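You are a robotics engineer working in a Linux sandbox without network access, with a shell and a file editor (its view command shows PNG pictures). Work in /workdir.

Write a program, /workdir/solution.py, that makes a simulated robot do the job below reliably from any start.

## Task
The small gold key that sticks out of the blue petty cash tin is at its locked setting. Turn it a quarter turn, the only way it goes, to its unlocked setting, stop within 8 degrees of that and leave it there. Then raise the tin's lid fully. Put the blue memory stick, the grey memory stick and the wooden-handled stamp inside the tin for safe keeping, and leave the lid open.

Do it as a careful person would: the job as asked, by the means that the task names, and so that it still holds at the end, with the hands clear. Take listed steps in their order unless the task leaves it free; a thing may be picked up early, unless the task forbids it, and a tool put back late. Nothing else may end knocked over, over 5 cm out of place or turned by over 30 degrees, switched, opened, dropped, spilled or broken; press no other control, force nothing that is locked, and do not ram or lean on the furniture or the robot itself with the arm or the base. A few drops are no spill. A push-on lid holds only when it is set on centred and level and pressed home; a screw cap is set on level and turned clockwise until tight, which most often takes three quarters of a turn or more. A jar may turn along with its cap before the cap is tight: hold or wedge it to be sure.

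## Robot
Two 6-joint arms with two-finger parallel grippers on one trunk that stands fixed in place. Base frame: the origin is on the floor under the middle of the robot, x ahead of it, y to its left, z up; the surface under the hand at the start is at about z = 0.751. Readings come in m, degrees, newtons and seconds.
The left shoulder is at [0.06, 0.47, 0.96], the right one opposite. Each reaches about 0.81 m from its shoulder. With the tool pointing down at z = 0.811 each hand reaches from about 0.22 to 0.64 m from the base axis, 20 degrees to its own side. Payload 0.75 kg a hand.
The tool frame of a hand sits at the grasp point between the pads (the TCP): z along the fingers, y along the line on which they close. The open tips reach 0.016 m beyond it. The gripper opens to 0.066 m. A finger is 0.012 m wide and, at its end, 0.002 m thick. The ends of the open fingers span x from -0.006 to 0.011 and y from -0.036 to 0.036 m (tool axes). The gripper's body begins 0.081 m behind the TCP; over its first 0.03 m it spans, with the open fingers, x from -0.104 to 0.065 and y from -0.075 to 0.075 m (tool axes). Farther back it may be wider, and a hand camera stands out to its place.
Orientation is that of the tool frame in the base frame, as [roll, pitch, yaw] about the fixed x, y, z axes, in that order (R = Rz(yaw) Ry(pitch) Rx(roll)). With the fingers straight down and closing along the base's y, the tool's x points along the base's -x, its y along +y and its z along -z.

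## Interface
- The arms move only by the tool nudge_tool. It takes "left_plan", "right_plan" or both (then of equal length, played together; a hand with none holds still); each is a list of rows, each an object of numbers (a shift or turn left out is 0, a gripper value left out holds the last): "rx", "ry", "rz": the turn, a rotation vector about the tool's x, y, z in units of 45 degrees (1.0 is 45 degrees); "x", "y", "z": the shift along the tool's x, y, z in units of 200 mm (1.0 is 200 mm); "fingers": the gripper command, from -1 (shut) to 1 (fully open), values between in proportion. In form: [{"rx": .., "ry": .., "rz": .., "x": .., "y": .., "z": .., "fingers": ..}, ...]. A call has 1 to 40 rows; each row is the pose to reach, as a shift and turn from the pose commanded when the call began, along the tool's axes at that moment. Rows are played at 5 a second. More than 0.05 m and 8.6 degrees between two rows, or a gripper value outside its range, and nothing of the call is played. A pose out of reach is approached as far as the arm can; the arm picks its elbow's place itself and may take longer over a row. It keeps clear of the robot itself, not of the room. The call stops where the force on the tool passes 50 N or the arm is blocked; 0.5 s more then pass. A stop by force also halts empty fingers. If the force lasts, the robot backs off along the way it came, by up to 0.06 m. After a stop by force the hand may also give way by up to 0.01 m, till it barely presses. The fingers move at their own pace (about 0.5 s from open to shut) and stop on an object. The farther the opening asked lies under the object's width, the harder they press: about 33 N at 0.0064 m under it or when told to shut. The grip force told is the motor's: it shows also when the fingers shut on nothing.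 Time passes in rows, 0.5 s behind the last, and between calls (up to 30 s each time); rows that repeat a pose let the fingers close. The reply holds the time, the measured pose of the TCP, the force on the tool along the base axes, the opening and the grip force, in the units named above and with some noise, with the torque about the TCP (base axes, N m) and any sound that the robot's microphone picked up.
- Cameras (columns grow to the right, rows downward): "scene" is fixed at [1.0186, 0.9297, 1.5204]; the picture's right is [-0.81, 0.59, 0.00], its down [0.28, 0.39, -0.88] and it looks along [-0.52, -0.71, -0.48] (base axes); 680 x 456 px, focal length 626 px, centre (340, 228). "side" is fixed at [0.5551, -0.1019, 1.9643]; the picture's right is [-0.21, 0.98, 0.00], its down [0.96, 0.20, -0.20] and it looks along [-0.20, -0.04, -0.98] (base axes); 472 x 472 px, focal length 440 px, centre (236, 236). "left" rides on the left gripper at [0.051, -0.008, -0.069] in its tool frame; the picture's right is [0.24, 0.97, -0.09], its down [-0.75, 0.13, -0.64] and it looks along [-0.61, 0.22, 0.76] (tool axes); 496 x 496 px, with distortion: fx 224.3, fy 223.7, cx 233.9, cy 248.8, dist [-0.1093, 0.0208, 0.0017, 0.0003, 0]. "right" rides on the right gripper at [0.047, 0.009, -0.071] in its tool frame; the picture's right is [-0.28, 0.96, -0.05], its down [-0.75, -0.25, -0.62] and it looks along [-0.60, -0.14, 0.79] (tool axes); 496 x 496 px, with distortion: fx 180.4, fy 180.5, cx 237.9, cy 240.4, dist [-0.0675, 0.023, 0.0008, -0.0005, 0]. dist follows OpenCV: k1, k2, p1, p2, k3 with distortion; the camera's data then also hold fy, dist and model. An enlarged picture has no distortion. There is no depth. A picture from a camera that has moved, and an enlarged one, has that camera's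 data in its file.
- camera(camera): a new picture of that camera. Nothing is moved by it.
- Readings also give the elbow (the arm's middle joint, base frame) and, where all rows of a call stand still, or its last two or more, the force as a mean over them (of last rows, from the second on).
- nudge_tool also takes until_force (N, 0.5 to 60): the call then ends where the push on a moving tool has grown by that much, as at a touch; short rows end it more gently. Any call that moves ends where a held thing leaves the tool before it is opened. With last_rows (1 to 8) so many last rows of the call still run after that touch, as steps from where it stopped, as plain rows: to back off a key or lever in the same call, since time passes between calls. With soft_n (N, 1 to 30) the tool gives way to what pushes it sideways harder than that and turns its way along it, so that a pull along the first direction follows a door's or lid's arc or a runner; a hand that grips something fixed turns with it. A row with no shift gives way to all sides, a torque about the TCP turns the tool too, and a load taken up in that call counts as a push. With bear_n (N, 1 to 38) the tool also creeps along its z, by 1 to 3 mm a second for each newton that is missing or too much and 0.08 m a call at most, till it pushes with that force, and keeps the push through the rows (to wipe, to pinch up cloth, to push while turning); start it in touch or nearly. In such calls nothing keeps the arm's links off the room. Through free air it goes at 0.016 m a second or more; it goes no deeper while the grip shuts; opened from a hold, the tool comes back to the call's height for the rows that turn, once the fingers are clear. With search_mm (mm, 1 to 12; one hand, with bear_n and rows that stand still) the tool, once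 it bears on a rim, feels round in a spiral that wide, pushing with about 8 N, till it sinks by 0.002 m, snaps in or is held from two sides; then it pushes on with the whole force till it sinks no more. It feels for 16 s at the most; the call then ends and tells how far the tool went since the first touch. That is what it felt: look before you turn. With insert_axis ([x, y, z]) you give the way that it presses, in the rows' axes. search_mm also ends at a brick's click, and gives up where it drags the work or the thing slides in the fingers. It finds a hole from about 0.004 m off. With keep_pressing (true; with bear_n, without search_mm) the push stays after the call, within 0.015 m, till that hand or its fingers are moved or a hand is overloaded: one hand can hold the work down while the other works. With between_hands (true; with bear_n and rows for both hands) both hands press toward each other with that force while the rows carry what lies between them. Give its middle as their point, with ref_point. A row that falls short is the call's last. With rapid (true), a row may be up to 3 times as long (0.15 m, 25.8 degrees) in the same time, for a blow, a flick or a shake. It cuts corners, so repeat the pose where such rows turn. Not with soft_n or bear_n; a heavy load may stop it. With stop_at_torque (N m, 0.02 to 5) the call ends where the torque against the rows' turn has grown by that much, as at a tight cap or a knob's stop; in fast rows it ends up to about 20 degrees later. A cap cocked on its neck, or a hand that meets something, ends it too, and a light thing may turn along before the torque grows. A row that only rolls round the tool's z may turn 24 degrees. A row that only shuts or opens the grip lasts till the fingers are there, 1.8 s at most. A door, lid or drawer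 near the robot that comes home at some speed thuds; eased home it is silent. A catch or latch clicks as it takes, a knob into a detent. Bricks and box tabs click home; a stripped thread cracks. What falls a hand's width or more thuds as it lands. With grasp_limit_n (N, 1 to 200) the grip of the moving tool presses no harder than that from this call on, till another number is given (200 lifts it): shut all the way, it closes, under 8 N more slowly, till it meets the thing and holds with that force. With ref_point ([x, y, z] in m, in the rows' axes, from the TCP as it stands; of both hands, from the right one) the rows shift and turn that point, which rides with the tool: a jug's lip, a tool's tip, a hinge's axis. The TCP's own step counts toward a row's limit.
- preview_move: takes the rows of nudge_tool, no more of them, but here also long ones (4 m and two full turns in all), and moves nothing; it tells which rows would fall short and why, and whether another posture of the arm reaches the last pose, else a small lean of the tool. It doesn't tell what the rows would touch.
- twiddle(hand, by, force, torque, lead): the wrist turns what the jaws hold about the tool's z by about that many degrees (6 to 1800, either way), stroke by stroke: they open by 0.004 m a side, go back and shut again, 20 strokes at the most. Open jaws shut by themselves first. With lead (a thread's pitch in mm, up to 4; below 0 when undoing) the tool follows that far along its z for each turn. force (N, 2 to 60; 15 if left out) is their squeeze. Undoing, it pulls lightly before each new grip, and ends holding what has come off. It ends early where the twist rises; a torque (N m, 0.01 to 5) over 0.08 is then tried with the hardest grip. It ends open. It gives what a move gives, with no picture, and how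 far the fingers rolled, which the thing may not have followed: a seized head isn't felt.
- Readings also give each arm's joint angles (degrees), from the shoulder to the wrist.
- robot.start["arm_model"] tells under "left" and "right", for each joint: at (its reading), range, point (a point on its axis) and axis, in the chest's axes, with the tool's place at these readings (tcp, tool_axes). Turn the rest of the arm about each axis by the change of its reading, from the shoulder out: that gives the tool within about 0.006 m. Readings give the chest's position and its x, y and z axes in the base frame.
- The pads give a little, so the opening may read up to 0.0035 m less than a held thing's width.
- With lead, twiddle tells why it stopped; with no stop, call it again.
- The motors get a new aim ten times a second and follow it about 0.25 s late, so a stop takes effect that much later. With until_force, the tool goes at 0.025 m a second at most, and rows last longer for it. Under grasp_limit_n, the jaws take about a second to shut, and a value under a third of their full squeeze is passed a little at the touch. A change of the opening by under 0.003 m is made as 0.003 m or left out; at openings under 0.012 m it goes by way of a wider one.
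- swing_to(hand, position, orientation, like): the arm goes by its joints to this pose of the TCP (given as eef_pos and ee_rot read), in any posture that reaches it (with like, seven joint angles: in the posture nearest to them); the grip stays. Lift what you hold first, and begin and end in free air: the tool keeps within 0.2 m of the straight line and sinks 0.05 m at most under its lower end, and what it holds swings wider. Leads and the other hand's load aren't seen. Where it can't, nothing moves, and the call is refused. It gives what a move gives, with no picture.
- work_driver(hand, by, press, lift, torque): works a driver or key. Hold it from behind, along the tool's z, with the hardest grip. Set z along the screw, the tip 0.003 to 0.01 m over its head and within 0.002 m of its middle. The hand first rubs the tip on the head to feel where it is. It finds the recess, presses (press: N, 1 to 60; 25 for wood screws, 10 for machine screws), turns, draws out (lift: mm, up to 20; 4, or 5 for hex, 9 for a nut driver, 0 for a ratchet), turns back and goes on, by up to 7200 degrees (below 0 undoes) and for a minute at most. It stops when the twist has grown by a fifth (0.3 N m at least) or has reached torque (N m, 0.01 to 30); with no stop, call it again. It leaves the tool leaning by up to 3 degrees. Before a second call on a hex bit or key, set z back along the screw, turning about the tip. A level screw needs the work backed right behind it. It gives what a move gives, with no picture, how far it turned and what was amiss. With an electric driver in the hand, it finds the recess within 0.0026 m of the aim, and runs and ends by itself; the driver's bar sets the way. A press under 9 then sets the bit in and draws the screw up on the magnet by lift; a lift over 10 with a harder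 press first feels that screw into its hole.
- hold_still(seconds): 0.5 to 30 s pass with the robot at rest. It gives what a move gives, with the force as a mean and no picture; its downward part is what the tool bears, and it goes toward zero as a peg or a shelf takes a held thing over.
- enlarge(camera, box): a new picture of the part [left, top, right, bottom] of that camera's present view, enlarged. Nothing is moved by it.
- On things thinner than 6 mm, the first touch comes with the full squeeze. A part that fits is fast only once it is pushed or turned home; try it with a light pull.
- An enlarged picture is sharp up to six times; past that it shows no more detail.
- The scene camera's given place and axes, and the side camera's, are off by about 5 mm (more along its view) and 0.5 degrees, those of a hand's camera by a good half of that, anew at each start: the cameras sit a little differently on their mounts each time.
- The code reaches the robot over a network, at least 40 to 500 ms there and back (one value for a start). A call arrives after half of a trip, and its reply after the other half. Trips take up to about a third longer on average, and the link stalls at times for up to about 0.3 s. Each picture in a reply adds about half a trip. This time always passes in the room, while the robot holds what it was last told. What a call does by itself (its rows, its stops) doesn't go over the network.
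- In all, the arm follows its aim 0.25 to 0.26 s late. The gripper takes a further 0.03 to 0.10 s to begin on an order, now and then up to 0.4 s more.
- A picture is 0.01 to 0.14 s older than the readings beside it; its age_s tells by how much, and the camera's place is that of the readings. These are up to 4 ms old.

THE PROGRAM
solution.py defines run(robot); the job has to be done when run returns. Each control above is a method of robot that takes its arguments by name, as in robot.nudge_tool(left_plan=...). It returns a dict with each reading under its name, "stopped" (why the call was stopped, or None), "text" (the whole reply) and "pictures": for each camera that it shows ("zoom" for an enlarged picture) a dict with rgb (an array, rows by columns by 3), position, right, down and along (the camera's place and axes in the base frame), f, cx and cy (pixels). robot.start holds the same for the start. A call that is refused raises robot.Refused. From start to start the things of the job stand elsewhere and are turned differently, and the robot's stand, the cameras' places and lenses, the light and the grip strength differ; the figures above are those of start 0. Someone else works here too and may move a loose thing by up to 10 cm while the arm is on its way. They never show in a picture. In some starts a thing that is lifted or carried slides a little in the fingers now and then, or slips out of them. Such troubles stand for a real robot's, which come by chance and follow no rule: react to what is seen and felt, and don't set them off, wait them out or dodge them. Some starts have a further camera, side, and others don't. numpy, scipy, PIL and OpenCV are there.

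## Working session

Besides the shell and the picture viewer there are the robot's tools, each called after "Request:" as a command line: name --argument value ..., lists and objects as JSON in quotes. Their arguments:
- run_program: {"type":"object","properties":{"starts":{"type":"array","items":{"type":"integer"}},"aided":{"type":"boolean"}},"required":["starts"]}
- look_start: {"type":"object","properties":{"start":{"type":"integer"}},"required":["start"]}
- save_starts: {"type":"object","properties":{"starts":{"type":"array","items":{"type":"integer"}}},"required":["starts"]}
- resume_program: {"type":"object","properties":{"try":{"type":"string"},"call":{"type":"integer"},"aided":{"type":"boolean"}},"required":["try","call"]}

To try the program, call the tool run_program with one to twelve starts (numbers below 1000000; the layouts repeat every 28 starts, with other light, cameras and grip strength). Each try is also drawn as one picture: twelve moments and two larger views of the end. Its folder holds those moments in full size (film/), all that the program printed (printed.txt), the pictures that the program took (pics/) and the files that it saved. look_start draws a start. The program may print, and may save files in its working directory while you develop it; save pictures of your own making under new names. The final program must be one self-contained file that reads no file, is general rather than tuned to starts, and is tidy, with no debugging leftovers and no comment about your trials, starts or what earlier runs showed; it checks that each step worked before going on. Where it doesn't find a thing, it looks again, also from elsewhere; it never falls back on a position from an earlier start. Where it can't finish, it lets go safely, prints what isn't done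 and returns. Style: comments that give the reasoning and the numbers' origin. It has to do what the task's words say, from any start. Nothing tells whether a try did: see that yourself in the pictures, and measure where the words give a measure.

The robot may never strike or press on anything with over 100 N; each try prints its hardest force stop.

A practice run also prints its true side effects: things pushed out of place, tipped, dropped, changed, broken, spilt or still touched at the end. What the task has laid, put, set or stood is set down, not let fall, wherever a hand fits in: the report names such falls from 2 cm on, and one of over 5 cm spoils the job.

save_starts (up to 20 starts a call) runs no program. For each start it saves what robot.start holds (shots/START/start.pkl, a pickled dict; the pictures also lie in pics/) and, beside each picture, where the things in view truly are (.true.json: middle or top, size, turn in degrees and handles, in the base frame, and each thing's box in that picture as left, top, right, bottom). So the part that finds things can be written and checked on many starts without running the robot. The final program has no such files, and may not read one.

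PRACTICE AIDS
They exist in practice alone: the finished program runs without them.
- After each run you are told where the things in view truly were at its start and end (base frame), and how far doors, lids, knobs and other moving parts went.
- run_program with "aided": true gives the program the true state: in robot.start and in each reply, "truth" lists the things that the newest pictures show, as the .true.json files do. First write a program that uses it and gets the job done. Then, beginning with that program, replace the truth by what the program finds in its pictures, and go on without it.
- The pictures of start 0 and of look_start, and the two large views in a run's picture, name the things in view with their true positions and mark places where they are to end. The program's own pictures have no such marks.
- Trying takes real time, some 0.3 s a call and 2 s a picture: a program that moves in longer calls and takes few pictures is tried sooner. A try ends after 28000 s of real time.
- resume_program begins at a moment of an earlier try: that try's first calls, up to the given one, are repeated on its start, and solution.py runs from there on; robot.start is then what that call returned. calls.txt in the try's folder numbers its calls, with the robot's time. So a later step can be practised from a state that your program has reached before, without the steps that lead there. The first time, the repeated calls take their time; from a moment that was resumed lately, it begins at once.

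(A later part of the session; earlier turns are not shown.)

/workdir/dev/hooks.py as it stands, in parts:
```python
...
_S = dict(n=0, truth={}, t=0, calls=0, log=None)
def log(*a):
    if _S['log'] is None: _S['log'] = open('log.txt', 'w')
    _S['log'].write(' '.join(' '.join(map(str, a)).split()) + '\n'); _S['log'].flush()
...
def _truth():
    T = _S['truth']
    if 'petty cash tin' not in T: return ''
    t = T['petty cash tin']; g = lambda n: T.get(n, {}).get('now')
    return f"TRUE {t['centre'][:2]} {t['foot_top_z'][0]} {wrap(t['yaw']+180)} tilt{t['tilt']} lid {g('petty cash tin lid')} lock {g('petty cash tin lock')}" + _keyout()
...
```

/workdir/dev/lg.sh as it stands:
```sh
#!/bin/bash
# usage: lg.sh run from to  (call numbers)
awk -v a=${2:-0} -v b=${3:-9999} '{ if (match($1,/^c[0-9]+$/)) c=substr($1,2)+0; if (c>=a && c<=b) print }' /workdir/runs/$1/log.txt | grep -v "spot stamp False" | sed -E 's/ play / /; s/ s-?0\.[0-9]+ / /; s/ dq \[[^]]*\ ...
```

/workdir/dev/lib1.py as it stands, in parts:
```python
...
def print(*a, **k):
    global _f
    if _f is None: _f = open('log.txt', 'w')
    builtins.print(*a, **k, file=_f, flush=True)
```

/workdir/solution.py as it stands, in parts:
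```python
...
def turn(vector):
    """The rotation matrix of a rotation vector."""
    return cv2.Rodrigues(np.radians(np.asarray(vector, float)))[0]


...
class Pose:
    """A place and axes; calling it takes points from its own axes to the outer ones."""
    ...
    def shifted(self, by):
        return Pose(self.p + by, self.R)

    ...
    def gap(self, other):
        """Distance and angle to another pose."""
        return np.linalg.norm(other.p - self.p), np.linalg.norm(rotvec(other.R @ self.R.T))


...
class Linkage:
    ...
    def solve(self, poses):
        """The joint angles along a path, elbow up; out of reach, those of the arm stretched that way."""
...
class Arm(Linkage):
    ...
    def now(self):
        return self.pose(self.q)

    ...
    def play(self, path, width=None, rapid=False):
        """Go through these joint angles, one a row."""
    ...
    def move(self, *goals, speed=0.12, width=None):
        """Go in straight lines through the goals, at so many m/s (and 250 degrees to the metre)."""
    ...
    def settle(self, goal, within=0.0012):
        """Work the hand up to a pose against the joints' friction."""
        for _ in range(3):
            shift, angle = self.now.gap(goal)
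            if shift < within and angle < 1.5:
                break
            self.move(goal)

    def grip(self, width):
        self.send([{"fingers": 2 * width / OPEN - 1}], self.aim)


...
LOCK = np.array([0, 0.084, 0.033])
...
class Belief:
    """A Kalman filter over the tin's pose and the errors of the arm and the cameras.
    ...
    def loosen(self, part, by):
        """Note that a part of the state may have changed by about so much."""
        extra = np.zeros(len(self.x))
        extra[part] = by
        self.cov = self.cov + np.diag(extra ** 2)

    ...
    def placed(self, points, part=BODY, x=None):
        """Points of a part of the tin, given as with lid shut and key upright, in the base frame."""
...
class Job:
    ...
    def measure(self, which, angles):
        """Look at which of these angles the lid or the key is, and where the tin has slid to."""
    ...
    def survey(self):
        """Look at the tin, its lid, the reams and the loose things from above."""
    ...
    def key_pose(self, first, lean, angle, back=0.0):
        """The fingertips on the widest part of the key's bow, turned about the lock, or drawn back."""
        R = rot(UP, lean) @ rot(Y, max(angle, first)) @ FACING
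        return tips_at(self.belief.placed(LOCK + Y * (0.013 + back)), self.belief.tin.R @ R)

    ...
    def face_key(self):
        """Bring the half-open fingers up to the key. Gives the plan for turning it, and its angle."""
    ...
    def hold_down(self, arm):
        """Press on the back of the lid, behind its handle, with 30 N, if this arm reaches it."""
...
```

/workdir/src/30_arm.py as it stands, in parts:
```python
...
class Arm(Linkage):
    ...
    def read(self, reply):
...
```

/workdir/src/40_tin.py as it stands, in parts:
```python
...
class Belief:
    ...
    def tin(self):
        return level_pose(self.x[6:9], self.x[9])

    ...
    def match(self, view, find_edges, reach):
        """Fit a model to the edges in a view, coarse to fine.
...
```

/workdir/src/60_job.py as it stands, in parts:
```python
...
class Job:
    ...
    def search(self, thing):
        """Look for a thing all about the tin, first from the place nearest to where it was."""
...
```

Request:
run_program --starts '[17,10,13,22]' --aided true

```text
start 17: the program ran to its end; ended at 249 s after 127 calls; force stops 0; side effects: none; picture: runs/029_start17/film.png
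truly, at the start (base frame, m): petty cash tin lock middle [0.509, 0.072, 0.881], turned to 0.0 degrees (shut 0.0, open 90.0); petty cash tin lid middle [0.52, 0.002, 0.922], turned to -0.0 degrees (shut 0.0, open 105.0); backup memory stick middle [0.397, 0.161, 0.746], turned 99.0 degrees; archive memory stick middle [0.699, 0.2, 0.746], turned 100.0 degrees; petty cash tin middle [0.52, -0.001, 0.873], turned -171.0 degrees; paid stamp middle [0.315, 0.114, 0.781], turned -1.0 degrees; petty cash key middle [0.506, 0.089, 0.879], turned -171.0 degrees; laptop lid middle [0.583, -0.622, 0.868], turned to 116.3 degrees (shut 0.0, open 116.0)
truly, at the end (base frame, m): petty cash tin lock middle [0.51, 0.064, 0.878], turned to 90.0 degrees (shut 0.0, open 90.0); petty cash tin lid middle [0.541, -0.137, 0.98], turned to 105.0 degrees (shut 0.0, open 105.0); backup memory stick middle [0.551, -0.017, 0.856], turned 153.0 degrees; cash box top [0.521, -0.009, 0.85], turned -171.0 degrees; archive memory stick middle [0.512, -0.043, 0.856], turned 46.0 degrees; petty cash tin middle [0.521, -0.009, 0.873], turned -171.0 degrees; paid stamp middle [0.451, -0.036, 0.891], turned -56.0 degrees; petty cash key middle [0.506, 0.081, 0.879], turned -180.0 degrees; coin middle [0.477, 0.009, 0.851], turned -30.0 degrees; coin middle [0.433, 0.007, 0.851], turned 17.0 degrees; coin middle [0.552, 0.021, 0.851], turned -124.0 degrees; coin middle [0.477, -0.039, 0.851], turned -155.0 degrees; coin middle [0.52, -0.036, 0.851], turned 158.0 degrees; coin middle [0.566, -0.026, 0.851], turned 111.0 degrees; coin middle [0.447, -0.051, 0.851], turned -108.0 degrees; coin middle [0.596, -0.025, 0.851], turned 64.0 degrees
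truly, parts that move: petty cash tin lock turns from 0 (shut) to 90 (open) degrees: 0 at the start, 0 to 90 on the way, 90 at the end; petty cash tin lid turns from 0 (shut) to 105 (open) degrees: -0 at the start, -0 to 105 on the way, 105 at the end; laptop lid turns from 0 (shut) to 116 (open) degrees: 116.3 at the start, 116.3 to 116.3 on the way, 116.3 at the end; calculator divide key slides from 0 (shut) to 2 (open) mm: -0 at the start, -0 to -0 on the way, -0 at the end; calculator power-off key slides from 0 (shut) to 2 (open) mm: -0 at the start, -0 to -0 on the way, -0 at the end; calculator times key slides from 0 (shut) to 2 (open) mm: -0 at the start, -0 to -0 on the way, -0 at the end

start 10: the program ran to its end; ended at 251 s after 179 calls; force stops 0; side effects: none; picture: runs/029_start10/film.png
truly, at the start (base frame, m): petty cash tin lock middle [0.495, 0.023, 0.89], turned to 0.0 degrees (shut 0.0, open 90.0); petty cash tin lid middle [0.487, -0.047, 0.932], turned to -0.0 degrees (shut 0.0, open 105.0); backup memory stick middle [0.402, 0.119, 0.756], turned 86.0 degrees; archive memory stick middle [0.65, 0.137, 0.756], turned 95.0 degrees; petty cash tin middle [0.487, -0.05, 0.882], turned 174.0 degrees; paid stamp middle [0.354, 0.209, 0.791], turned 55.0 degrees; laptop lid middle [0.461, -0.652, 0.877], turned to 116.3 degrees (shut 0.0, open 116.0); petty cash key middle [0.496, 0.041, 0.889], turned 174.0 degrees
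truly, at the end (base frame, m): petty cash tin lock middle [0.494, 0.011, 0.888], turned to 90.0 degrees (shut 0.0, open 90.0); petty cash tin lid middle [0.476, -0.192, 0.99], turned to 105.0 degrees (shut 0.0, open 105.0); backup memory stick middle [0.505, -0.07, 0.865], turned -126.0 degrees; cash box top [0.487, -0.062, 0.86], turned 175.0 degrees; archive memory stick middle [0.471, -0.092, 0.865], turned 42.0 degrees; petty cash tin middle [0.487, -0.062, 0.882], turned 175.0 degrees; paid stamp middle [0.415, -0.059, 0.901], turned 75.0 degrees; petty cash key middle [0.494, 0.029, 0.889], turned -1.0 degrees; coin middle [0.439, -0.076, 0.861], turned -169.0 degrees; coin middle [0.485, -0.081, 0.861], turned 144.0 degrees; lid middle [0.791, 0.208, 0.962], turned 97.0 degrees; coin middle [0.53, -0.088, 0.861], turned 97.0 degrees; ream of paper middle [0.482, -0.067, 0.83], turned -179.0 degrees; coin middle [0.561, -0.099, 0.861], turned 49.0 degrees; laptop lid middle [0.461, -0.652, 0.877], turned to 116.3 degrees (shut 0.0, open 116.0); ream of paper middle [0.482, -0.067, 0.778], turned 179.0 degrees
truly, parts that move: petty cash tin lock turns from 0 (shut) to 90 (open) degrees: 0 at the start, 0 to 90 on the way, 90 at the end; petty cash tin lid turns from 0 (shut) to 105 (open) degrees: -0 at the start, -0 to 105 on the way, 105 at the end; laptop lid turns from 0 (shut) to 116 (open) degrees: 116.3 at the start, 116.3 to 116.3 on the way, 116.3 at the end; calculator memory plus key slides from 0 (shut) to 2 (open) mm: -0 at the start, -0 to -0 on the way, -0 at the end; calculator memory minus key slides from 0 (shut) to 2 (open) mm: -0 at the start, -0 to -0 on the way, -0 at the end

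start 13: the program ran to its end; ended at 190 s after 124 calls; force stops 0; side effects: none; picture: runs/029_start13/film.png
truly, at the start (base frame, m): petty cash tin lid middle [0.404, -0.072, 0.932], turned to -0.0 degrees (shut 0.0, open 105.0); backup memory stick middle [0.318, 0.102, 0.756], turned 84.0 degrees; archive memory stick middle [0.629, 0.105, 0.756], turned 88.0 degrees; petty cash tin middle [0.404, -0.074, 0.882], turned 176.0 degrees; paid stamp middle [0.317, 0.167, 0.791], turned 91.0 degrees; petty cash key middle [0.411, 0.017, 0.889], turned 176.0 degrees; laptop lid middle [0.408, -0.683, 0.877], turned to 116.3 degrees (shut 0.0, open 116.0)
truly, at the end (base frame, m): petty cash tin lock middle [0.412, -0.006, 0.888], turned to 90.0 degrees (shut 0.0, open 90.0); petty cash tin lid middle [0.394, -0.208, 0.99], turned to 105.0 degrees (shut 0.0, open 105.0); backup memory stick middle [0.407, -0.095, 0.866], turned -128.0 degrees; archive memory stick middle [0.469, -0.101, 0.866], turned 73.0 degrees; petty cash tin middle [0.404, -0.079, 0.882], turned 176.0 degrees; paid stamp middle [0.334, -0.077, 0.901], turned 62.0 degrees; petty cash key middle [0.411, 0.012, 0.889], turned 7.0 degrees; ream of paper middle [0.433, -0.098, 0.83], turned -179.0 degrees; laptop lid middle [0.408, -0.683, 0.877], turned to 116.3 degrees (shut 0.0, open 116.0); lid middle [0.746, 0.179, 0.962], turned 62.0 degrees; ream of paper middle [0.433, -0.098, 0.778], turned 178.0 degrees; water bottle middle [0.746, 0.179, 0.858], turned 62.0 degrees
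truly, parts that move: petty cash tin lid turns from 0 (shut) to 105 (open) degrees: -0 at the start, -0 to 105 on the way, 105 at the end; laptop lid turns from 0 (shut) to 116 (open) degrees: 116.3 at the start, 116.3 to 116.3 on the way, 116.3 at the end; petty cash tin lock turns from 0 (shut) to 90 (open) degrees: 0 at the start, 0 to 90 on the way, 90 at the end

start 22: the program ran to its end; ended at 172 s after 107 calls; force stops 0; side effects: none; picture: runs/029_start22/film.png
truly, at the start (base frame, m): petty cash tin lock middle [0.495, 0.075, 0.885], turned to 0.0 degrees (shut 0.0, open 90.0); petty cash tin lid middle [0.483, 0.005, 0.927], turned to -0.0 degrees (shut 0.0, open 105.0); backup memory stick middle [0.387, 0.142, 0.751], turned 80.0 degrees; archive memory stick middle [0.657, 0.149, 0.751], turned 91.0 degrees; petty cash tin middle [0.482, 0.003, 0.877], turned 171.0 degrees; paid stamp middle [0.336, 0.257, 0.786], turned 23.0 degrees; laptop lid middle [0.42, -0.63, 0.872], turned to 116.3 degrees (shut 0.0, open 116.0); petty cash key middle [0.497, 0.093, 0.884], turned 171.0 degrees
truly, at the end (base frame, m): petty cash tin lock middle [0.497, 0.069, 0.883], turned to 90.0 degrees (shut 0.0, open 90.0); petty cash tin lid middle [0.46, -0.131, 0.985], turned to 105.0 degrees (shut 0.0, open 105.0); backup memory stick middle [0.497, -0.022, 0.861], turned 63.0 degrees; archive memory stick middle [0.488, 0.006, 0.86], turned 85.0 degrees; petty cash tin middle [0.483, -0.003, 0.877], turned 170.0 degrees; paid stamp middle [0.423, -0.013, 0.896], turned -55.0 degrees; petty cash key middle [0.498, 0.087, 0.884], turned -5.0 degrees; coin middle [0.474, -0.029, 0.856], turned 139.0 degrees; laptop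 lid middle [0.42, -0.63, 0.872], turned to 116.3 degrees (shut 0.0, open 116.0); coin middle [0.549, -0.042, 0.856], turned 45.0 degrees; ream of paper middle [0.472, -0.047, 0.825], turned 178.0 degrees; lid middle [0.87, 0.232, 0.957], turned 81.0 degrees; ream of paper middle [0.472, -0.047, 0.773], turned 176.0 degrees
truly, parts that move: petty cash tin lock turns from 0 (shut) to 90 (open) degrees: 0 at the start, 0 to 90 on the way, 90 at the end; petty cash tin lid turns from 0 (shut) to 105 (open) degrees: -0 at the start, -0 to 105 on the way, 105 at the end; laptop lid turns from 0 (shut) to 116 (open) degrees: 116.3 at the start, 116.3 to 116.3 on the way, 116.3 at the end; calculator power-off key slides from 0 (shut) to 2 (open) mm: -0 at the start, -0 to -0 on the way, -0 at the end; calculator memory plus key slides from 0 (shut) to 2 (open) mm: -0 at the start, -0 to -0 on the way, -0 at the end
```

```bash
cd /workdir; cat > dev/dg.py <<'E'
import sys,glob,re
for d in sorted(sum([glob.glob(f'/workdir/runs/{a}*') for a in sys.argv[1:]],[])):
    try: L=open(d+'/log.txt').read().split('\n')
    except OSError: continue
    o=[]; who=''; c=''
    for i,l in enumerate(L):
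        if re.match(r'c\d+ ',l): c=l.split()[0]
        if ' PIC ' in l: who=l.split()[-1]
        m=re.search(r'match tin.* q=([\d.]+).* lid ([-\d.]+) key ([-\d.]+)',l)
        if m:
            t=re.search(r'lid ([-\d.]+|None) lock ([-\d.]+|None)( k-?\d+)?',l)
            if float(m[1])<.55: o.append(f'lowq({c},{m[1]})')
            if 'measure<' in who and ('key' in who or 'lock' in who): o.append(f"K{float(m[3]):.0f}"+(f"/{t[2]}{(t[3] or '').strip()}" if t else ''))
            if 'measure<' in who and 'lid' in who: o.append(f"L{float(m[2]):.0f}"+(f"/{t[1]}" if t else ''))
        if 'play hold_down' in l and 'HOLD' not in o[-1:]: o.append('HOLD')
        if l.startswith('FAILURE') or l.startswith('CRASH') or l.startswith('REFUSED'): o.append(f'<<{c} {l[:90]}>>')
        if l.startswith('!!'): o.append(f'<{c} '+re.sub(r"nudge_tool|None|heard: |[\[\]']|\(the readings.*one|; the comm.*one","",l[3:]).strip()[:90]+'>')
        m=re.match(r'grasp (\w+) cost ([\d.]+)',l)
        if m: o.append(f'{m[1][0]}{float(m[2]):.0f}')
        m=re.match(r'place cost ([\d.]+)',l)
        if m: o.append(f'P{float(m[1]):.0f}')
        m=re.search(r'grip \(0,\) w=([\d.]+) gf=([\d.]+)',l)
        if m and float(m[1])>.003: o.append(f'w{float(m[1])*1000:.0f}')
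        if ' PIC ' in l and 'search' in who: o.append('SEARCH')
        if l.startswith('END'): o.append(l)
    print(d.split('/')[-1][4:],' '.join(o))
E
python dev/dg.py 029; dev/lg.sh 029_start13 20 30 | cut -c1-150; grep -h -B1 "grip (0,) w=0.0[1-9]" runs/029*/log.txt | grep play | cut -c1-110
```

```text
start10 K6/0.0k0 K12/0.0k0 HOLD K10/0.0k0 K10/0.0k0 K12/0.0k-1 K13/0.0k0 K13/0.0k0 K10/0.0k0 K12/0.0k0 K13/0.0k1 K11/0.0k0 K9/0.0k0 K50/46.5k0 K101/90.0k0 L8/8.0 L105/105.0 b1 b0 w17 P4 g4 g1 w17 P6 s0 s0 w28 P0 K99/90.0k0 END t 250.6 calls 179 pics 37
start13 lowq(,0.18) K2/0.0k0 K16/0.0k0 HOLD K17/0.0k0 K46/33.7k0 K102/90.0k0 L8/7.7 L106/105.0 b1 b0 w17 P1 g3 g0 w17 P4 lowq(c89,0.54) s0 s0 w28 P0 K102/90.0k0 END t 190.4 calls 124 pics 28
start17 lowq(c2,0.43) K1/0.0k0 K9/0.0k0 HOLD K8/0.0k0 K50/46.5k0 K102/90.0k-1 L9/8.1 L106/105.0 b1 b0 <<c52 FAILURE Failure it has moved>> SEARCH b14 b14 w53 P6 g6 g2 w17 P3 s0 s0 w27 P0 K100/90.0k0 END t 248.6 calls 127 pics 31
start22 lowq(,0.54) lowq(,0.54) lowq(,0.54) K10/0.0k0 K51/43.6k-1 K102/90.0k0 L9/8.2 L106/105.0 b2 b1 w17 P1 g3 g1 w17 P5 s0 s0 w28 P1 K101/90.0k0 END t 172.4 calls 107 pics 26
c20 hold_down<free_lock p=[.406 -.119 .953] err=[. -.4 -1.1] .3d q=[-45 29 69 . 83 .] F=[7 8 19] w=.0397 gf=.3
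c21 PIC v07 hand measure<free_lock
M q=.80 tin [.407 -.071 .853] -4.0 lid .1 key 16.6 tip [-.8 95.1 35] i[-.3 . .1] T [.404, -.075] .856 -4.0 lid -.0 lock .0 k0
c22 take_key<free_lock p=[.414 .042 .887] err=[-1.7 -.2 -2] .5d q=[32 45 98 113 74 -146] F=[5 -4 -7] w=.04 gf=.0
c23 settle<take_key p=[.415 .043 .887] err=[-.3 .9 -1.8] .4d q=[32 45 98 113 74 -146] F=[2 -1 -9] w=.04 gf=.0
c24 settle<take_key p=[.416 .042 .888] err=[.9 .6 -1] .3d q=[32 45 98 113 74 -147] F=[6 -2 -10] w=.04 gf=.1
c25 settle<take_key p=[.414 .042 .887] err=[-1.4 .3 -2.3] .6d q=[32 45 98 113 74 -146] F=[8 -5 -10] w=.04 gf=.0
c26 grip (0,) w=.0006 gf=32.7 p=[.4141 .0421 .8868] F=[14 -8 -6]
c27 free_lock<turn_key p=[.415 .042 .886] err=[-1.9 1.9 -1.9] .8d q=[32 46 97 112 74 -106] F=[-7 9 -9] w=.0006 gf=33.0
c28 grip (.04,) w=.0397 gf=.0 p=[.4152 .0416 .8863] F=[2 -1 -1]
c29 PIC v08 hand measure<leave_key
M q=.76 tin [.408 -.072 .853] -4.0 lid .1 key 45.6 tip [-2.7 98.2 30.1] i[-.5 1.3 -.9] T [.404, -.075] .856 -4.0 lid -.0 lock 33.7 k0
c30 free_lock<turn_key p=[.3 -.469 1.156] err=[-.3 1.4 -1.1] .2d q=[-. -19 91 . 109 -.] F=[1 1 -10] w=.04 gf=.1
c115 t156 play pick_up<put_away n=1 p=[0.411 0.126 0.771] err=[-0.8 0.6 0.1] 0.4d q=[ 39. 57. 57. 14. 87. -148
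c140 t189 play pick_up<put_away n=1 p=[0.65 0.149 0.773] err=[-1.3 1.2 0.9] 0.0d q=[ 32. 63. 46. -19. 44. 49.]
c159 t215 play pick_up<put_away n=2 p=[0.356 0.214 0.813] err=[-0.5 -0.3 -0.5] 0.3d q=[ 33. 16. 127. 43. 22. -
c60 t92 play pick_up<put_away n=1 p=[0.332 0.103 0.769] err=[-0.1 0.2 -0.6] 0.1d q=[ 45. 52. 69. 19. 83. -147.
c85 t127 play pick_up<put_away n=1 p=[0.628 0.109 0.769] err=[-0.2 0.2 -0.6] 0.3d q=[ 38. 64. 47. -29. 43. 52.
c104 t154 play pick_up<put_away n=2 p=[0.32 0.166 0.812] err=[-0.5 -0.8 -0. ] 0.2d q=[ 58. 18. 123. -42. 28. 8
c63 t129 play pick_up<put_away n=1 p=[0.419 0.087 0.757] err=[ 0.1 -0.3 0.3] 0.0d q=[ 36. 42. 104. 91. 30. -12
c87 t170 play pick_up<put_away n=1 p=[0.692 0.2 0.759] err=[-0.2 0.2 -0.2] 0.1d q=[ 29. 65. 49. -37. 35. 65.] 
c107 t205 play pick_up<put_away n=2 p=[0.316 0.117 0.799] err=[-0.3 0.8 -1.4] 0.2d q=[ 63. 25. 113. -40. 32. 8
c43 t72 play pick_up<put_away n=1 p=[0.39 0.145 0.768] err=[0.3 0. 0.3] 0.2d q=[ 55. 32. 115. -76. 25. 114.] F
c69 t107 play pick_up<put_away n=1 p=[0.661 0.152 0.769] err=[ 0. -0.1 -0.8] 0.1d q=[ 31. 65. 43. -16. 44. 42.
c88 t134 play pick_up<put_away n=2 p=[0.339 0.26 0.811] err=[-0.4 -0.3 0. ] 0.2d q=[ 49. 13. 132. -46. 30. 99.
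```

```bash
cd /workdir && cat > dev/e12.py <<'E'
def run(robot):
    j = Job(robot); j.survey(); plan, _ = j.face_key(); arm = j.arm
    j.hold_down([a for a in j.arms if a is not arm][0])
    def Q(a, mid=None, d=-4, push=0, tx=0, ty=0, sx=0, sy=0):
        p = j.key_pose(-99, 0, a, (d - push) / 1000); M = j.key_pose(-99, 0, a if mid is None else mid).R
        p = p.shifted(M @ [sx / 1000, sy / 1000, 0])
        c = j.belief.placed(LOCK - Y * 0.005); T = M @ turn([tx, ty, 0]) @ M.T
        return Pose(c + T @ (p.p - c), T @ p.R)
    lock = lambda: _S['truth']['petty cash tin lock']['now']
    V = [dict(sx=8), dict(sx=-8), dict(sx=15), dict(sx=-15), dict(sx=8, ty=-8), dict(sx=-8, ty=8), dict(ty=10), dict(ty=-10), dict(tx=8), dict(tx=-8), dict(), dict(d=-7, sx=10), dict(sx=10, ty=8)]
    res = ['' for v in V]; fwd = True
    j.measure(12, range(-10, 30, 5))
    try:
      for rnd in range(6):
        peak = (64, 73)[rnd % 2]
        for i, v in enumerate(V):
            s = 1 if fwd else -1; b = lock() + (0 if fwd else 180); d = v.get('d', -4)
            try:
                if abs(arm.now.gap(Q(b))[1]) > 70: arm.move(*[Q(a, d=8) for a in np.linspace(180 - b, b, 5)[1:]], speed=0.17)
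                arm.move(Q(b, d=d), speed=0.17); arm.settle(Q(b, d=d), 0.002); arm.grip(0)
                arm.play(arm.solve([Q(b, d=d, push=2)] + [Q(b + s * a, b + s * 45, push=2, **v) for a in (peak - 50, peak - 25, peak)] + [Q(b + s * 40, d=d, push=2)]), rapid=True)
            except Stopped as e: res[i] += 's'
            arm.grip(0.04)
            ok = lock() > 9 if fwd else lock() < 3
            res[i] += 'FR'[not fwd] if ok else '.,'[not fwd]
            j.belief.loosen(Belief.TIN, [0.004, 0.004, 0, 2]); a = j.measure(12, range(-70, 110, 10))
            if ok and fwd or abs(a - lock()) > 30:
                a += 0 if fwd else 180
                arm.move(Q(a), speed=0.17); arm.grip(0); arm.move(Q((a + b) / 2, push=2), Q(b - 4 * s, push=2), speed=0.17); arm.grip(0.04)
                if not ok: res[i] += 'p'
            if ok: fwd = not fwd
    finally:
        for v, r in zip(V, res): print(v, r)
        print(_truth())
E
cat src/*.py dev/e12.py dev/hooks.py > solution.py && python -m py_compile solution.py
```

```text
(no output)
```

Request:
run_program --starts '[17,10]' --aided true

```text
start 17: the program crashed; ended at 637 s after 349 calls; force stops 0; side effects: the hand isn't clear of cash box lid; picture: runs/030_start17/film.png
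truly, at the start (base frame, m): petty cash tin lock middle [0.509, 0.072, 0.881], turned to 0.0 degrees (shut 0.0, open 90.0); petty cash tin lid middle [0.52, 0.002, 0.922], turned to -0.0 degrees (shut 0.0, open 105.0); backup memory stick middle [0.397, 0.161, 0.746], turned 99.0 degrees; archive memory stick middle [0.699, 0.2, 0.746], turned 100.0 degrees; petty cash tin middle [0.52, -0.001, 0.873], turned -171.0 degrees; paid stamp middle [0.315, 0.114, 0.781], turned -1.0 degrees; petty cash key middle [0.506, 0.089, 0.879], turned -171.0 degrees; laptop lid middle [0.583, -0.622, 0.868], turned to 116.3 degrees (shut 0.0, open 116.0)
truly, at the end (base frame, m): petty cash tin lock middle [0.567, 0.063, 0.878], turned to 90.0 degrees (shut 0.0, open 90.0); petty cash tin lid middle [0.55, -0.006, 0.922], turned to -0.0 degrees (shut 0.0, open 105.0); backup memory stick middle [0.397, 0.161, 0.746], turned 99.0 degrees; archive memory stick middle [0.699, 0.2, 0.746], turned 100.0 degrees; petty cash tin middle [0.55, -0.009, 0.873], turned 168.0 degrees; paid stamp middle [0.315, 0.114, 0.781], turned -1.0 degrees; petty cash key middle [0.569, 0.081, 0.879], turned -7.0 degrees; ream of paper middle [0.537, -0.037, 0.82], turned -173.0 degrees; ream of paper middle [0.537, -0.038, 0.768], turned -175.0 degrees; water bottle middle [0.825, 0.125, 0.849], turned 122.0 degrees; lid middle [0.825, 0.125, 0.952], turned 122.0 degrees; pen pot middle [0.766, -0.167, 0.79], turned -132.0 degrees; forecast sheet middle [0.754, -0.264, 0.742], its own corners [[0.87, -0.404, 0.742], [0.925, -0.201, 0.742], [0.638, -0.124, 0.742], [0.583, -0.327, 0.742]], 100% lying open; calculator divide key middle [0.77, -0.274, 0.763], slid to -0.0 (shut 0.0, open 0.002);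 calculator power-off key middle [0.76, -0.29, 0.763], slid to -0.0 (shut 0.0, open 0.002); calculator times key middle [0.78, -0.28, 0.762], slid to -0.0 (shut 0.0, open 0.002)
truly, parts that move: petty cash tin lock turns from 0 (shut) to 90 (open) degrees: 0 at the start, 0 to 90 on the way, 90 at the end; petty cash tin lid turns from 0 (shut) to 105 (open) degrees: -0 at the start, -0 to -0 on the way, -0 at the end; laptop lid turns from 0 (shut) to 116 (open) degrees: 116.3 at the start, 116.3 to 116.3 on the way, 116.3 at the end; calculator divide key slides from 0 (shut) to 2 (open) mm: -0 at the start, -0 to -0 on the way, -0 at the end; calculator power-off key slides from 0 (shut) to 2 (open) mm: -0 at the start, -0 to -0 on the way, -0 at the end; calculator times key slides from 0 (shut) to 2 (open) mm: -0 at the start, -0 to -0 on the way, -0 at the end
{'sx': 8} .RFR
{'sx': -8} ..,p.
{'sx': 15} FFR.
{'sx': -15} RR..
{'sx': 8, 'ty': -8} FFFF
{'sx': -8, 'ty': 8} RRR,
{'ty': 10} FFF,
{'ty': -10} RRRs,
{'tx': 8} ...
{'tx': -8} ...
{} ...
{'d': -7, 'sx': 10} .F.
{'sx': 10, 'ty': 8} FRF
TRUE [0.55, -0.009] 0.846 -12.0 tilt0 lid -0.0 lock 90.0 k1
Traceback (most recent call last):
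  File "solution.py", line 1710, in run
    try: _run(_Robot(robot))
         ~~~~^^^^^^^^^^^^^^^
  File "solution.py", line 1619, in run
    arm.move(Q(a), speed=0.17); arm.grip(0); arm.move(Q((a + b) / 2, push=2), Q(b - 4 * s, push=2), speed=0.17); arm.grip(0.04)
    ~~~~~~~~^^^^^^^^^^^^^^^^^^
  File "solution.py", line 436, in move
    raise Failure("a pose is out of the arm's reach")
<run_path>.Failure: a pose is out of the arm's reach

start 10: the program crashed; ended at 208 s after 173 calls; force stops 0; side effects: cash box lid is still touched; picture: runs/030_start10/film.png
truly, at the start (base frame, m): petty cash tin lock middle [0.495, 0.023, 0.89], turned to 0.0 degrees (shut 0.0, open 90.0); petty cash tin lid middle [0.487, -0.047, 0.932], turned to -0.0 degrees (shut 0.0, open 105.0); backup memory stick middle [0.402, 0.119, 0.756], turned 86.0 degrees; archive memory stick middle [0.65, 0.137, 0.756], turned 95.0 degrees; petty cash tin middle [0.487, -0.05, 0.882], turned 174.0 degrees; paid stamp middle [0.354, 0.209, 0.791], turned 55.0 degrees; laptop lid middle [0.461, -0.652, 0.877], turned to 116.3 degrees (shut 0.0, open 116.0); petty cash key middle [0.496, 0.041, 0.889], turned 174.0 degrees
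truly, at the end (base frame, m): petty cash tin lock middle [0.515, 0.014, 0.89], turned to 22.0 degrees (shut 0.0, open 90.0); petty cash tin lid middle [0.498, -0.055, 0.932], turned to -0.0 degrees (shut 0.0, open 105.0); backup memory stick middle [0.402, 0.119, 0.756], turned 86.0 degrees; archive memory stick middle [0.65, 0.137, 0.756], turned 95.0 degrees; petty cash tin middle [0.498, -0.057, 0.882], turned 168.0 degrees; paid stamp middle [0.354, 0.209, 0.791], turned 55.0 degrees; petty cash key middle [0.517, 0.032, 0.887], turned -179.0 degrees; ream of paper middle [0.482, -0.066, 0.83], turned -179.0 degrees; ream of paper middle [0.482, -0.067, 0.778], turned 179.0 degrees; water bottle middle [0.791, 0.208, 0.858], turned 97.0 degrees; lid middle [0.791, 0.208, 0.962], turned 97.0 degrees; water glass middle [0.828, 0.042, 0.797], turned 38.0 degrees; forecast sheet middle [0.672, -0.317, 0.752], its own corners [[0.771, -0.469, 0.752], [0.849, -0.274, 0.752], [0.573, -0.164, 0.752], [0.495, -0.36, 0.752]], 100% lying open; calculator divide key middle [0.686, -0.328, 0.773], slid to -0.0 (shut 0.0, open 0.002); pen pot middle [0.801, -0.132, 0.8], turned 125.0 degrees; calculator power-off key middle [0.675, -0.343, 0.773], slid to -0.0 (shut 0.0, open 0.002)
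truly, parts that move: petty cash tin lock turns from 0 (shut) to 90 (open) degrees: 0 at the start, 0 to 47.6 on the way, 22 at the end; petty cash tin lid turns from 0 (shut) to 105 (open) degrees: -0 at the start, -0 to -0 on the way, -0 at the end; laptop lid turns from 0 (shut) to 116 (open) degrees: 116.3 at the start, 116.3 to 116.3 on the way, 116.3 at the end; calculator memory plus key slides from 0 (shut) to 2 (open) mm: -0 at the start, -0 to -0 on the way, -0 at the end; calculator divide key slides from 0 (shut) to 2 (open) mm: -0 at the start, -0 to -0 on the way, -0 at the end; calculator power-off key slides from 0 (shut) to 2 (open) mm: -0 at the start, -0 to -0 on the way, -0 at the end
{'sx': 8} .,
{'sx': -8} .,p
{'sx': 15} .,
{'sx': -15} .,p
{'sx': 8, 'ty': -8} F,
{'sx': -8, 'ty': 8} R,
{'ty': 10} F,
{'ty': -10} ,,p
{'tx': 8} ,s,
{'tx': -8} ,p
{} ,
{'d': -7, 'sx': 10} ,
{'sx': 10, 'ty': 8} ,
TRUE [0.498, -0.057] 0.856 -12.0 tilt0 lid -0.0 lock 22.0 k0
Traceback (most recent call last):
  File "solution.py", line 1710, in run
    try: _run(_Robot(robot))
         ~~~~^^^^^^^^^^^^^^^
  File "solution.py", line 1619, in run
    arm.move(Q(a), speed=0.17); arm.grip(0); arm.move(Q((a + b) / 2, push=2), Q(b - 4 * s, push=2), speed=0.17); arm.grip(0.04)
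    ~~~~~~~~^^^^^^^^^^^^^^^^^^
  File "solution.py", line 437, in move
    self.play(path[1:], width)
    ~~~~~~~~~^^^^^^^^^^^^^^^^^
  File "solution.py", line 1657, in w
    r = f(self, *a, **k); after(self, r, *a, **k); return r
  File "solution.py", line 424, in play
    raise Stopped("something is in the arm's way")
<run_path>.Stopped: something is in the arm's way
```

```bash
cd /workdir
python - <<'E'
s=open('/workdir/dev/e12.py').read()
s=s.replace("    j.hold_down([a for a in j.arms if a is not arm][0])\n","")
i=s.index("    V = ["); k=s.index("\n",i)
s=s[:i]+"    V = [dict(ty=10), dict(ty=-10), dict(ty=10, late=1), dict(ty=-10, late=1), dict(ty=12, m=0), dict(ty=-12, m=0), dict(ty=12, m=20, late=1), dict(ty=-12, m=20, late=1)]"+s[k:]
s=s.replace("range(6):\n        peak = (64, 73)[rnd % 2]","range(3):\n        peak = 62")
s=s.replace("[Q(b + s * a, b + s * 45, push=2, **v) for a in (peak - 50, peak - 25, peak)]","[Q(b + s * a, b + s * v.get('m', 45), push=2, ty=v['ty'] * (f if v.get('late') else 1)) for a, f in ((peak - 48, 0), (peak - 24, .6), (peak, 1.2))]")
s=s.replace("[0.004, 0.004, 0, 2]","[0.008, 0.008, 0, 4]")
s=s.replace("            if ok and fwd or","            log('ZZ', v, res[i], _truth())\n            if ok and fwd or")
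open('/workdir/dev/e12u.py','w').write(s)
E
cat src/*.py dev/e12u.py dev/hooks.py > solution.py && python -m py_compile solution.py
```

```text
(no output)
```

Request:
run_program --starts '[17,10]' --aided true

```text
start 17: the program ran to its end; ended at 339 s after 181 calls; force stops 0; side effects: cash box was pushed out of place; the hand isn't clear of cash box lock; picture: runs/031_start17/film.png
truly, at the start (base frame, m): petty cash tin lock middle [0.509, 0.072, 0.881], turned to 0.0 degrees (shut 0.0, open 90.0); petty cash tin lid middle [0.52, 0.002, 0.922], turned to -0.0 degrees (shut 0.0, open 105.0); backup memory stick middle [0.397, 0.161, 0.746], turned 99.0 degrees; archive memory stick middle [0.699, 0.2, 0.746], turned 100.0 degrees; petty cash tin middle [0.52, -0.001, 0.873], turned -171.0 degrees; paid stamp middle [0.315, 0.114, 0.781], turned -1.0 degrees; petty cash key middle [0.506, 0.089, 0.879], turned -171.0 degrees; laptop lid middle [0.583, -0.622, 0.868], turned to 116.3 degrees (shut 0.0, open 116.0)
truly, at the end (base frame, m): petty cash tin lock middle [0.507, 0.012, 0.881], turned to 0.0 degrees (shut 0.0, open 90.0); petty cash tin lid middle [0.504, -0.059, 0.922], turned to -0.0 degrees (shut 0.0, open 105.0); backup memory stick middle [0.397, 0.161, 0.746], turned 99.0 degrees; archive memory stick middle [0.699, 0.2, 0.746], turned 100.0 degrees; petty cash tin middle [0.504, -0.062, 0.873], turned 178.0 degrees; paid stamp middle [0.315, 0.114, 0.781], turned -1.0 degrees; petty cash key middle [0.507, 0.029, 0.879], turned 178.0 degrees; ream of paper middle [0.537, -0.038, 0.82], turned -173.0 degrees; ream of paper middle [0.537, -0.038, 0.768], turned -175.0 degrees; water bottle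 middle [0.825, 0.125, 0.849], turned 122.0 degrees; lid middle [0.825, 0.125, 0.952], turned 122.0 degrees; pen pot middle [0.766, -0.167, 0.79], turned -132.0 degrees; forecast sheet middle [0.754, -0.264, 0.742], its own corners [[0.87, -0.404, 0.742], [0.925, -0.201, 0.742], [0.638, -0.124, 0.742], [0.583, -0.327, 0.742]], 100% lying open; calculator divide key middle [0.77, -0.274, 0.763], slid to -0.0 (shut 0.0, open 0.002); laptop lid middle [0.583, -0.622, 0.868], turned to 116.3 degrees (shut 0.0, open 116.0); calculator power-off key middle [0.76, -0.29, 0.763], slid to -0.0 (shut 0.0, open 0.002)
truly, parts that move: petty cash tin lock turns from 0 (shut) to 90 (open) degrees: 0 at the start, 0 to 65.8 on the way, 0 at the end; petty cash tin lid turns from 0 (shut) to 105 (open) degrees: -0 at the start, -0 to -0 on the way, -0 at the end; laptop lid turns from 0 (shut) to 116 (open) degrees: 116.3 at the start, 116.3 to 116.3 on the way, 116.3 at the end; calculator divide key slides from 0 (shut) to 2 (open) mm: -0 at the start, -0 to -0 on the way, -0 at the end; calculator power-off key slides from 0 (shut) to 2 (open) mm: -0 at the start, -0 to -0 on the way, -0 at the end
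{'ty': 10} FFF
{'ty': -10} RRR
{'ty': 10, 'late': 1} F..
{'ty': -10, 'late': 1} R..
{'ty': 12, 'm': 0} FFF
{'ty': -12, 'm': 0} RRR
{'ty': 12, 'm': 20, 'late': 1} ...
{'ty': -12, 'm': 20, 'late': 1} .p..
TRUE [0.504, -0.062] 0.846 -2.0 tilt0 lid -0.0 lock 0.0 k0

start 10: the program ran to its end; ended at 174 s after 144 calls; force stops 0; side effects: ream is still touched; picture: runs/031_start10/film.png
truly, at the start (base frame, m): petty cash tin lock middle [0.495, 0.023, 0.89], turned to 0.0 degrees (shut 0.0, open 90.0); petty cash tin lid middle [0.487, -0.047, 0.932], turned to -0.0 degrees (shut 0.0, open 105.0); backup memory stick middle [0.402, 0.119, 0.756], turned 86.0 degrees; archive memory stick middle [0.65, 0.137, 0.756], turned 95.0 degrees; petty cash tin middle [0.487, -0.05, 0.882], turned 174.0 degrees; paid stamp middle [0.354, 0.209, 0.791], turned 55.0 degrees; laptop lid middle [0.461, -0.652, 0.877], turned to 116.3 degrees (shut 0.0, open 116.0); petty cash key middle [0.496, 0.041, 0.889], turned 174.0 degrees
truly, at the end (base frame, m): petty cash tin lock middle [0.486, -0.039, 0.89], turned to 10.2 degrees (shut 0.0, open 90.0); petty cash tin lid middle [0.489, -0.11, 0.932], turned to -0.0 degrees (shut 0.0, open 105.0); backup memory stick middle [0.402, 0.119, 0.756], turned 86.0 degrees; archive memory stick middle [0.65, 0.137, 0.756], turned 95.0 degrees; petty cash tin middle [0.489, -0.112, 0.882], turned -177.0 degrees; paid stamp middle [0.354, 0.209, 0.791], turned 55.0 degrees; petty cash key middle [0.484, -0.021, 0.889], turned -177.0 degrees; ream of paper middle [0.495, -0.087, 0.83], turned 175.0 degrees; ream of paper middle [0.482, -0.067, 0.778], turned 179.0 degrees; pen pot middle [0.801, -0.132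, 0.8], turned 125.0 degrees; water glass middle [0.828, 0.042, 0.797], turned 38.0 degrees; water bottle middle [0.791, 0.208, 0.858], turned 97.0 degrees; laptop lid middle [0.461, -0.652, 0.877], turned to 116.3 degrees (shut 0.0, open 116.0); lid middle [0.791, 0.208, 0.962], turned 97.0 degrees; forecast sheet middle [0.672, -0.317, 0.752], its own corners [[0.771, -0.469, 0.752], [0.849, -0.274, 0.752], [0.573, -0.164, 0.752], [0.495, -0.36, 0.752]], 100% lying open; calculator middle [0.667, -0.36, 0.769], turned 53.0 degrees
truly, parts that move: petty cash tin lock turns from 0 (shut) to 90 (open) degrees: 0 at the start, 0 to 58.2 on the way, 10.2 at the end; petty cash tin lid turns from 0 (shut) to 105 (open) degrees: -0 at the start, -0 to -0 on the way, -0 at the end; laptop lid turns from 0 (shut) to 116 (open) degrees: 116.3 at the start, 116.3 to 116.3 on the way, 116.3 at the end
{'ty': 10} F,,
{'ty': -10} ,,,
{'ty': 10, 'late': 1} ,,,
{'ty': -10, 'late': 1} ,,,
{'ty': 12, 'm': 0} ,,,
{'ty': -12, 'm': 0} ,,,
{'ty': 12, 'm': 20, 'late': 1} ,,,
{'ty': -12, 'm': 20, 'late': 1} ,,,
TRUE [0.489, -0.112] 0.856 3.0 tilt0 lid -0.0 lock 10.2 k0
```

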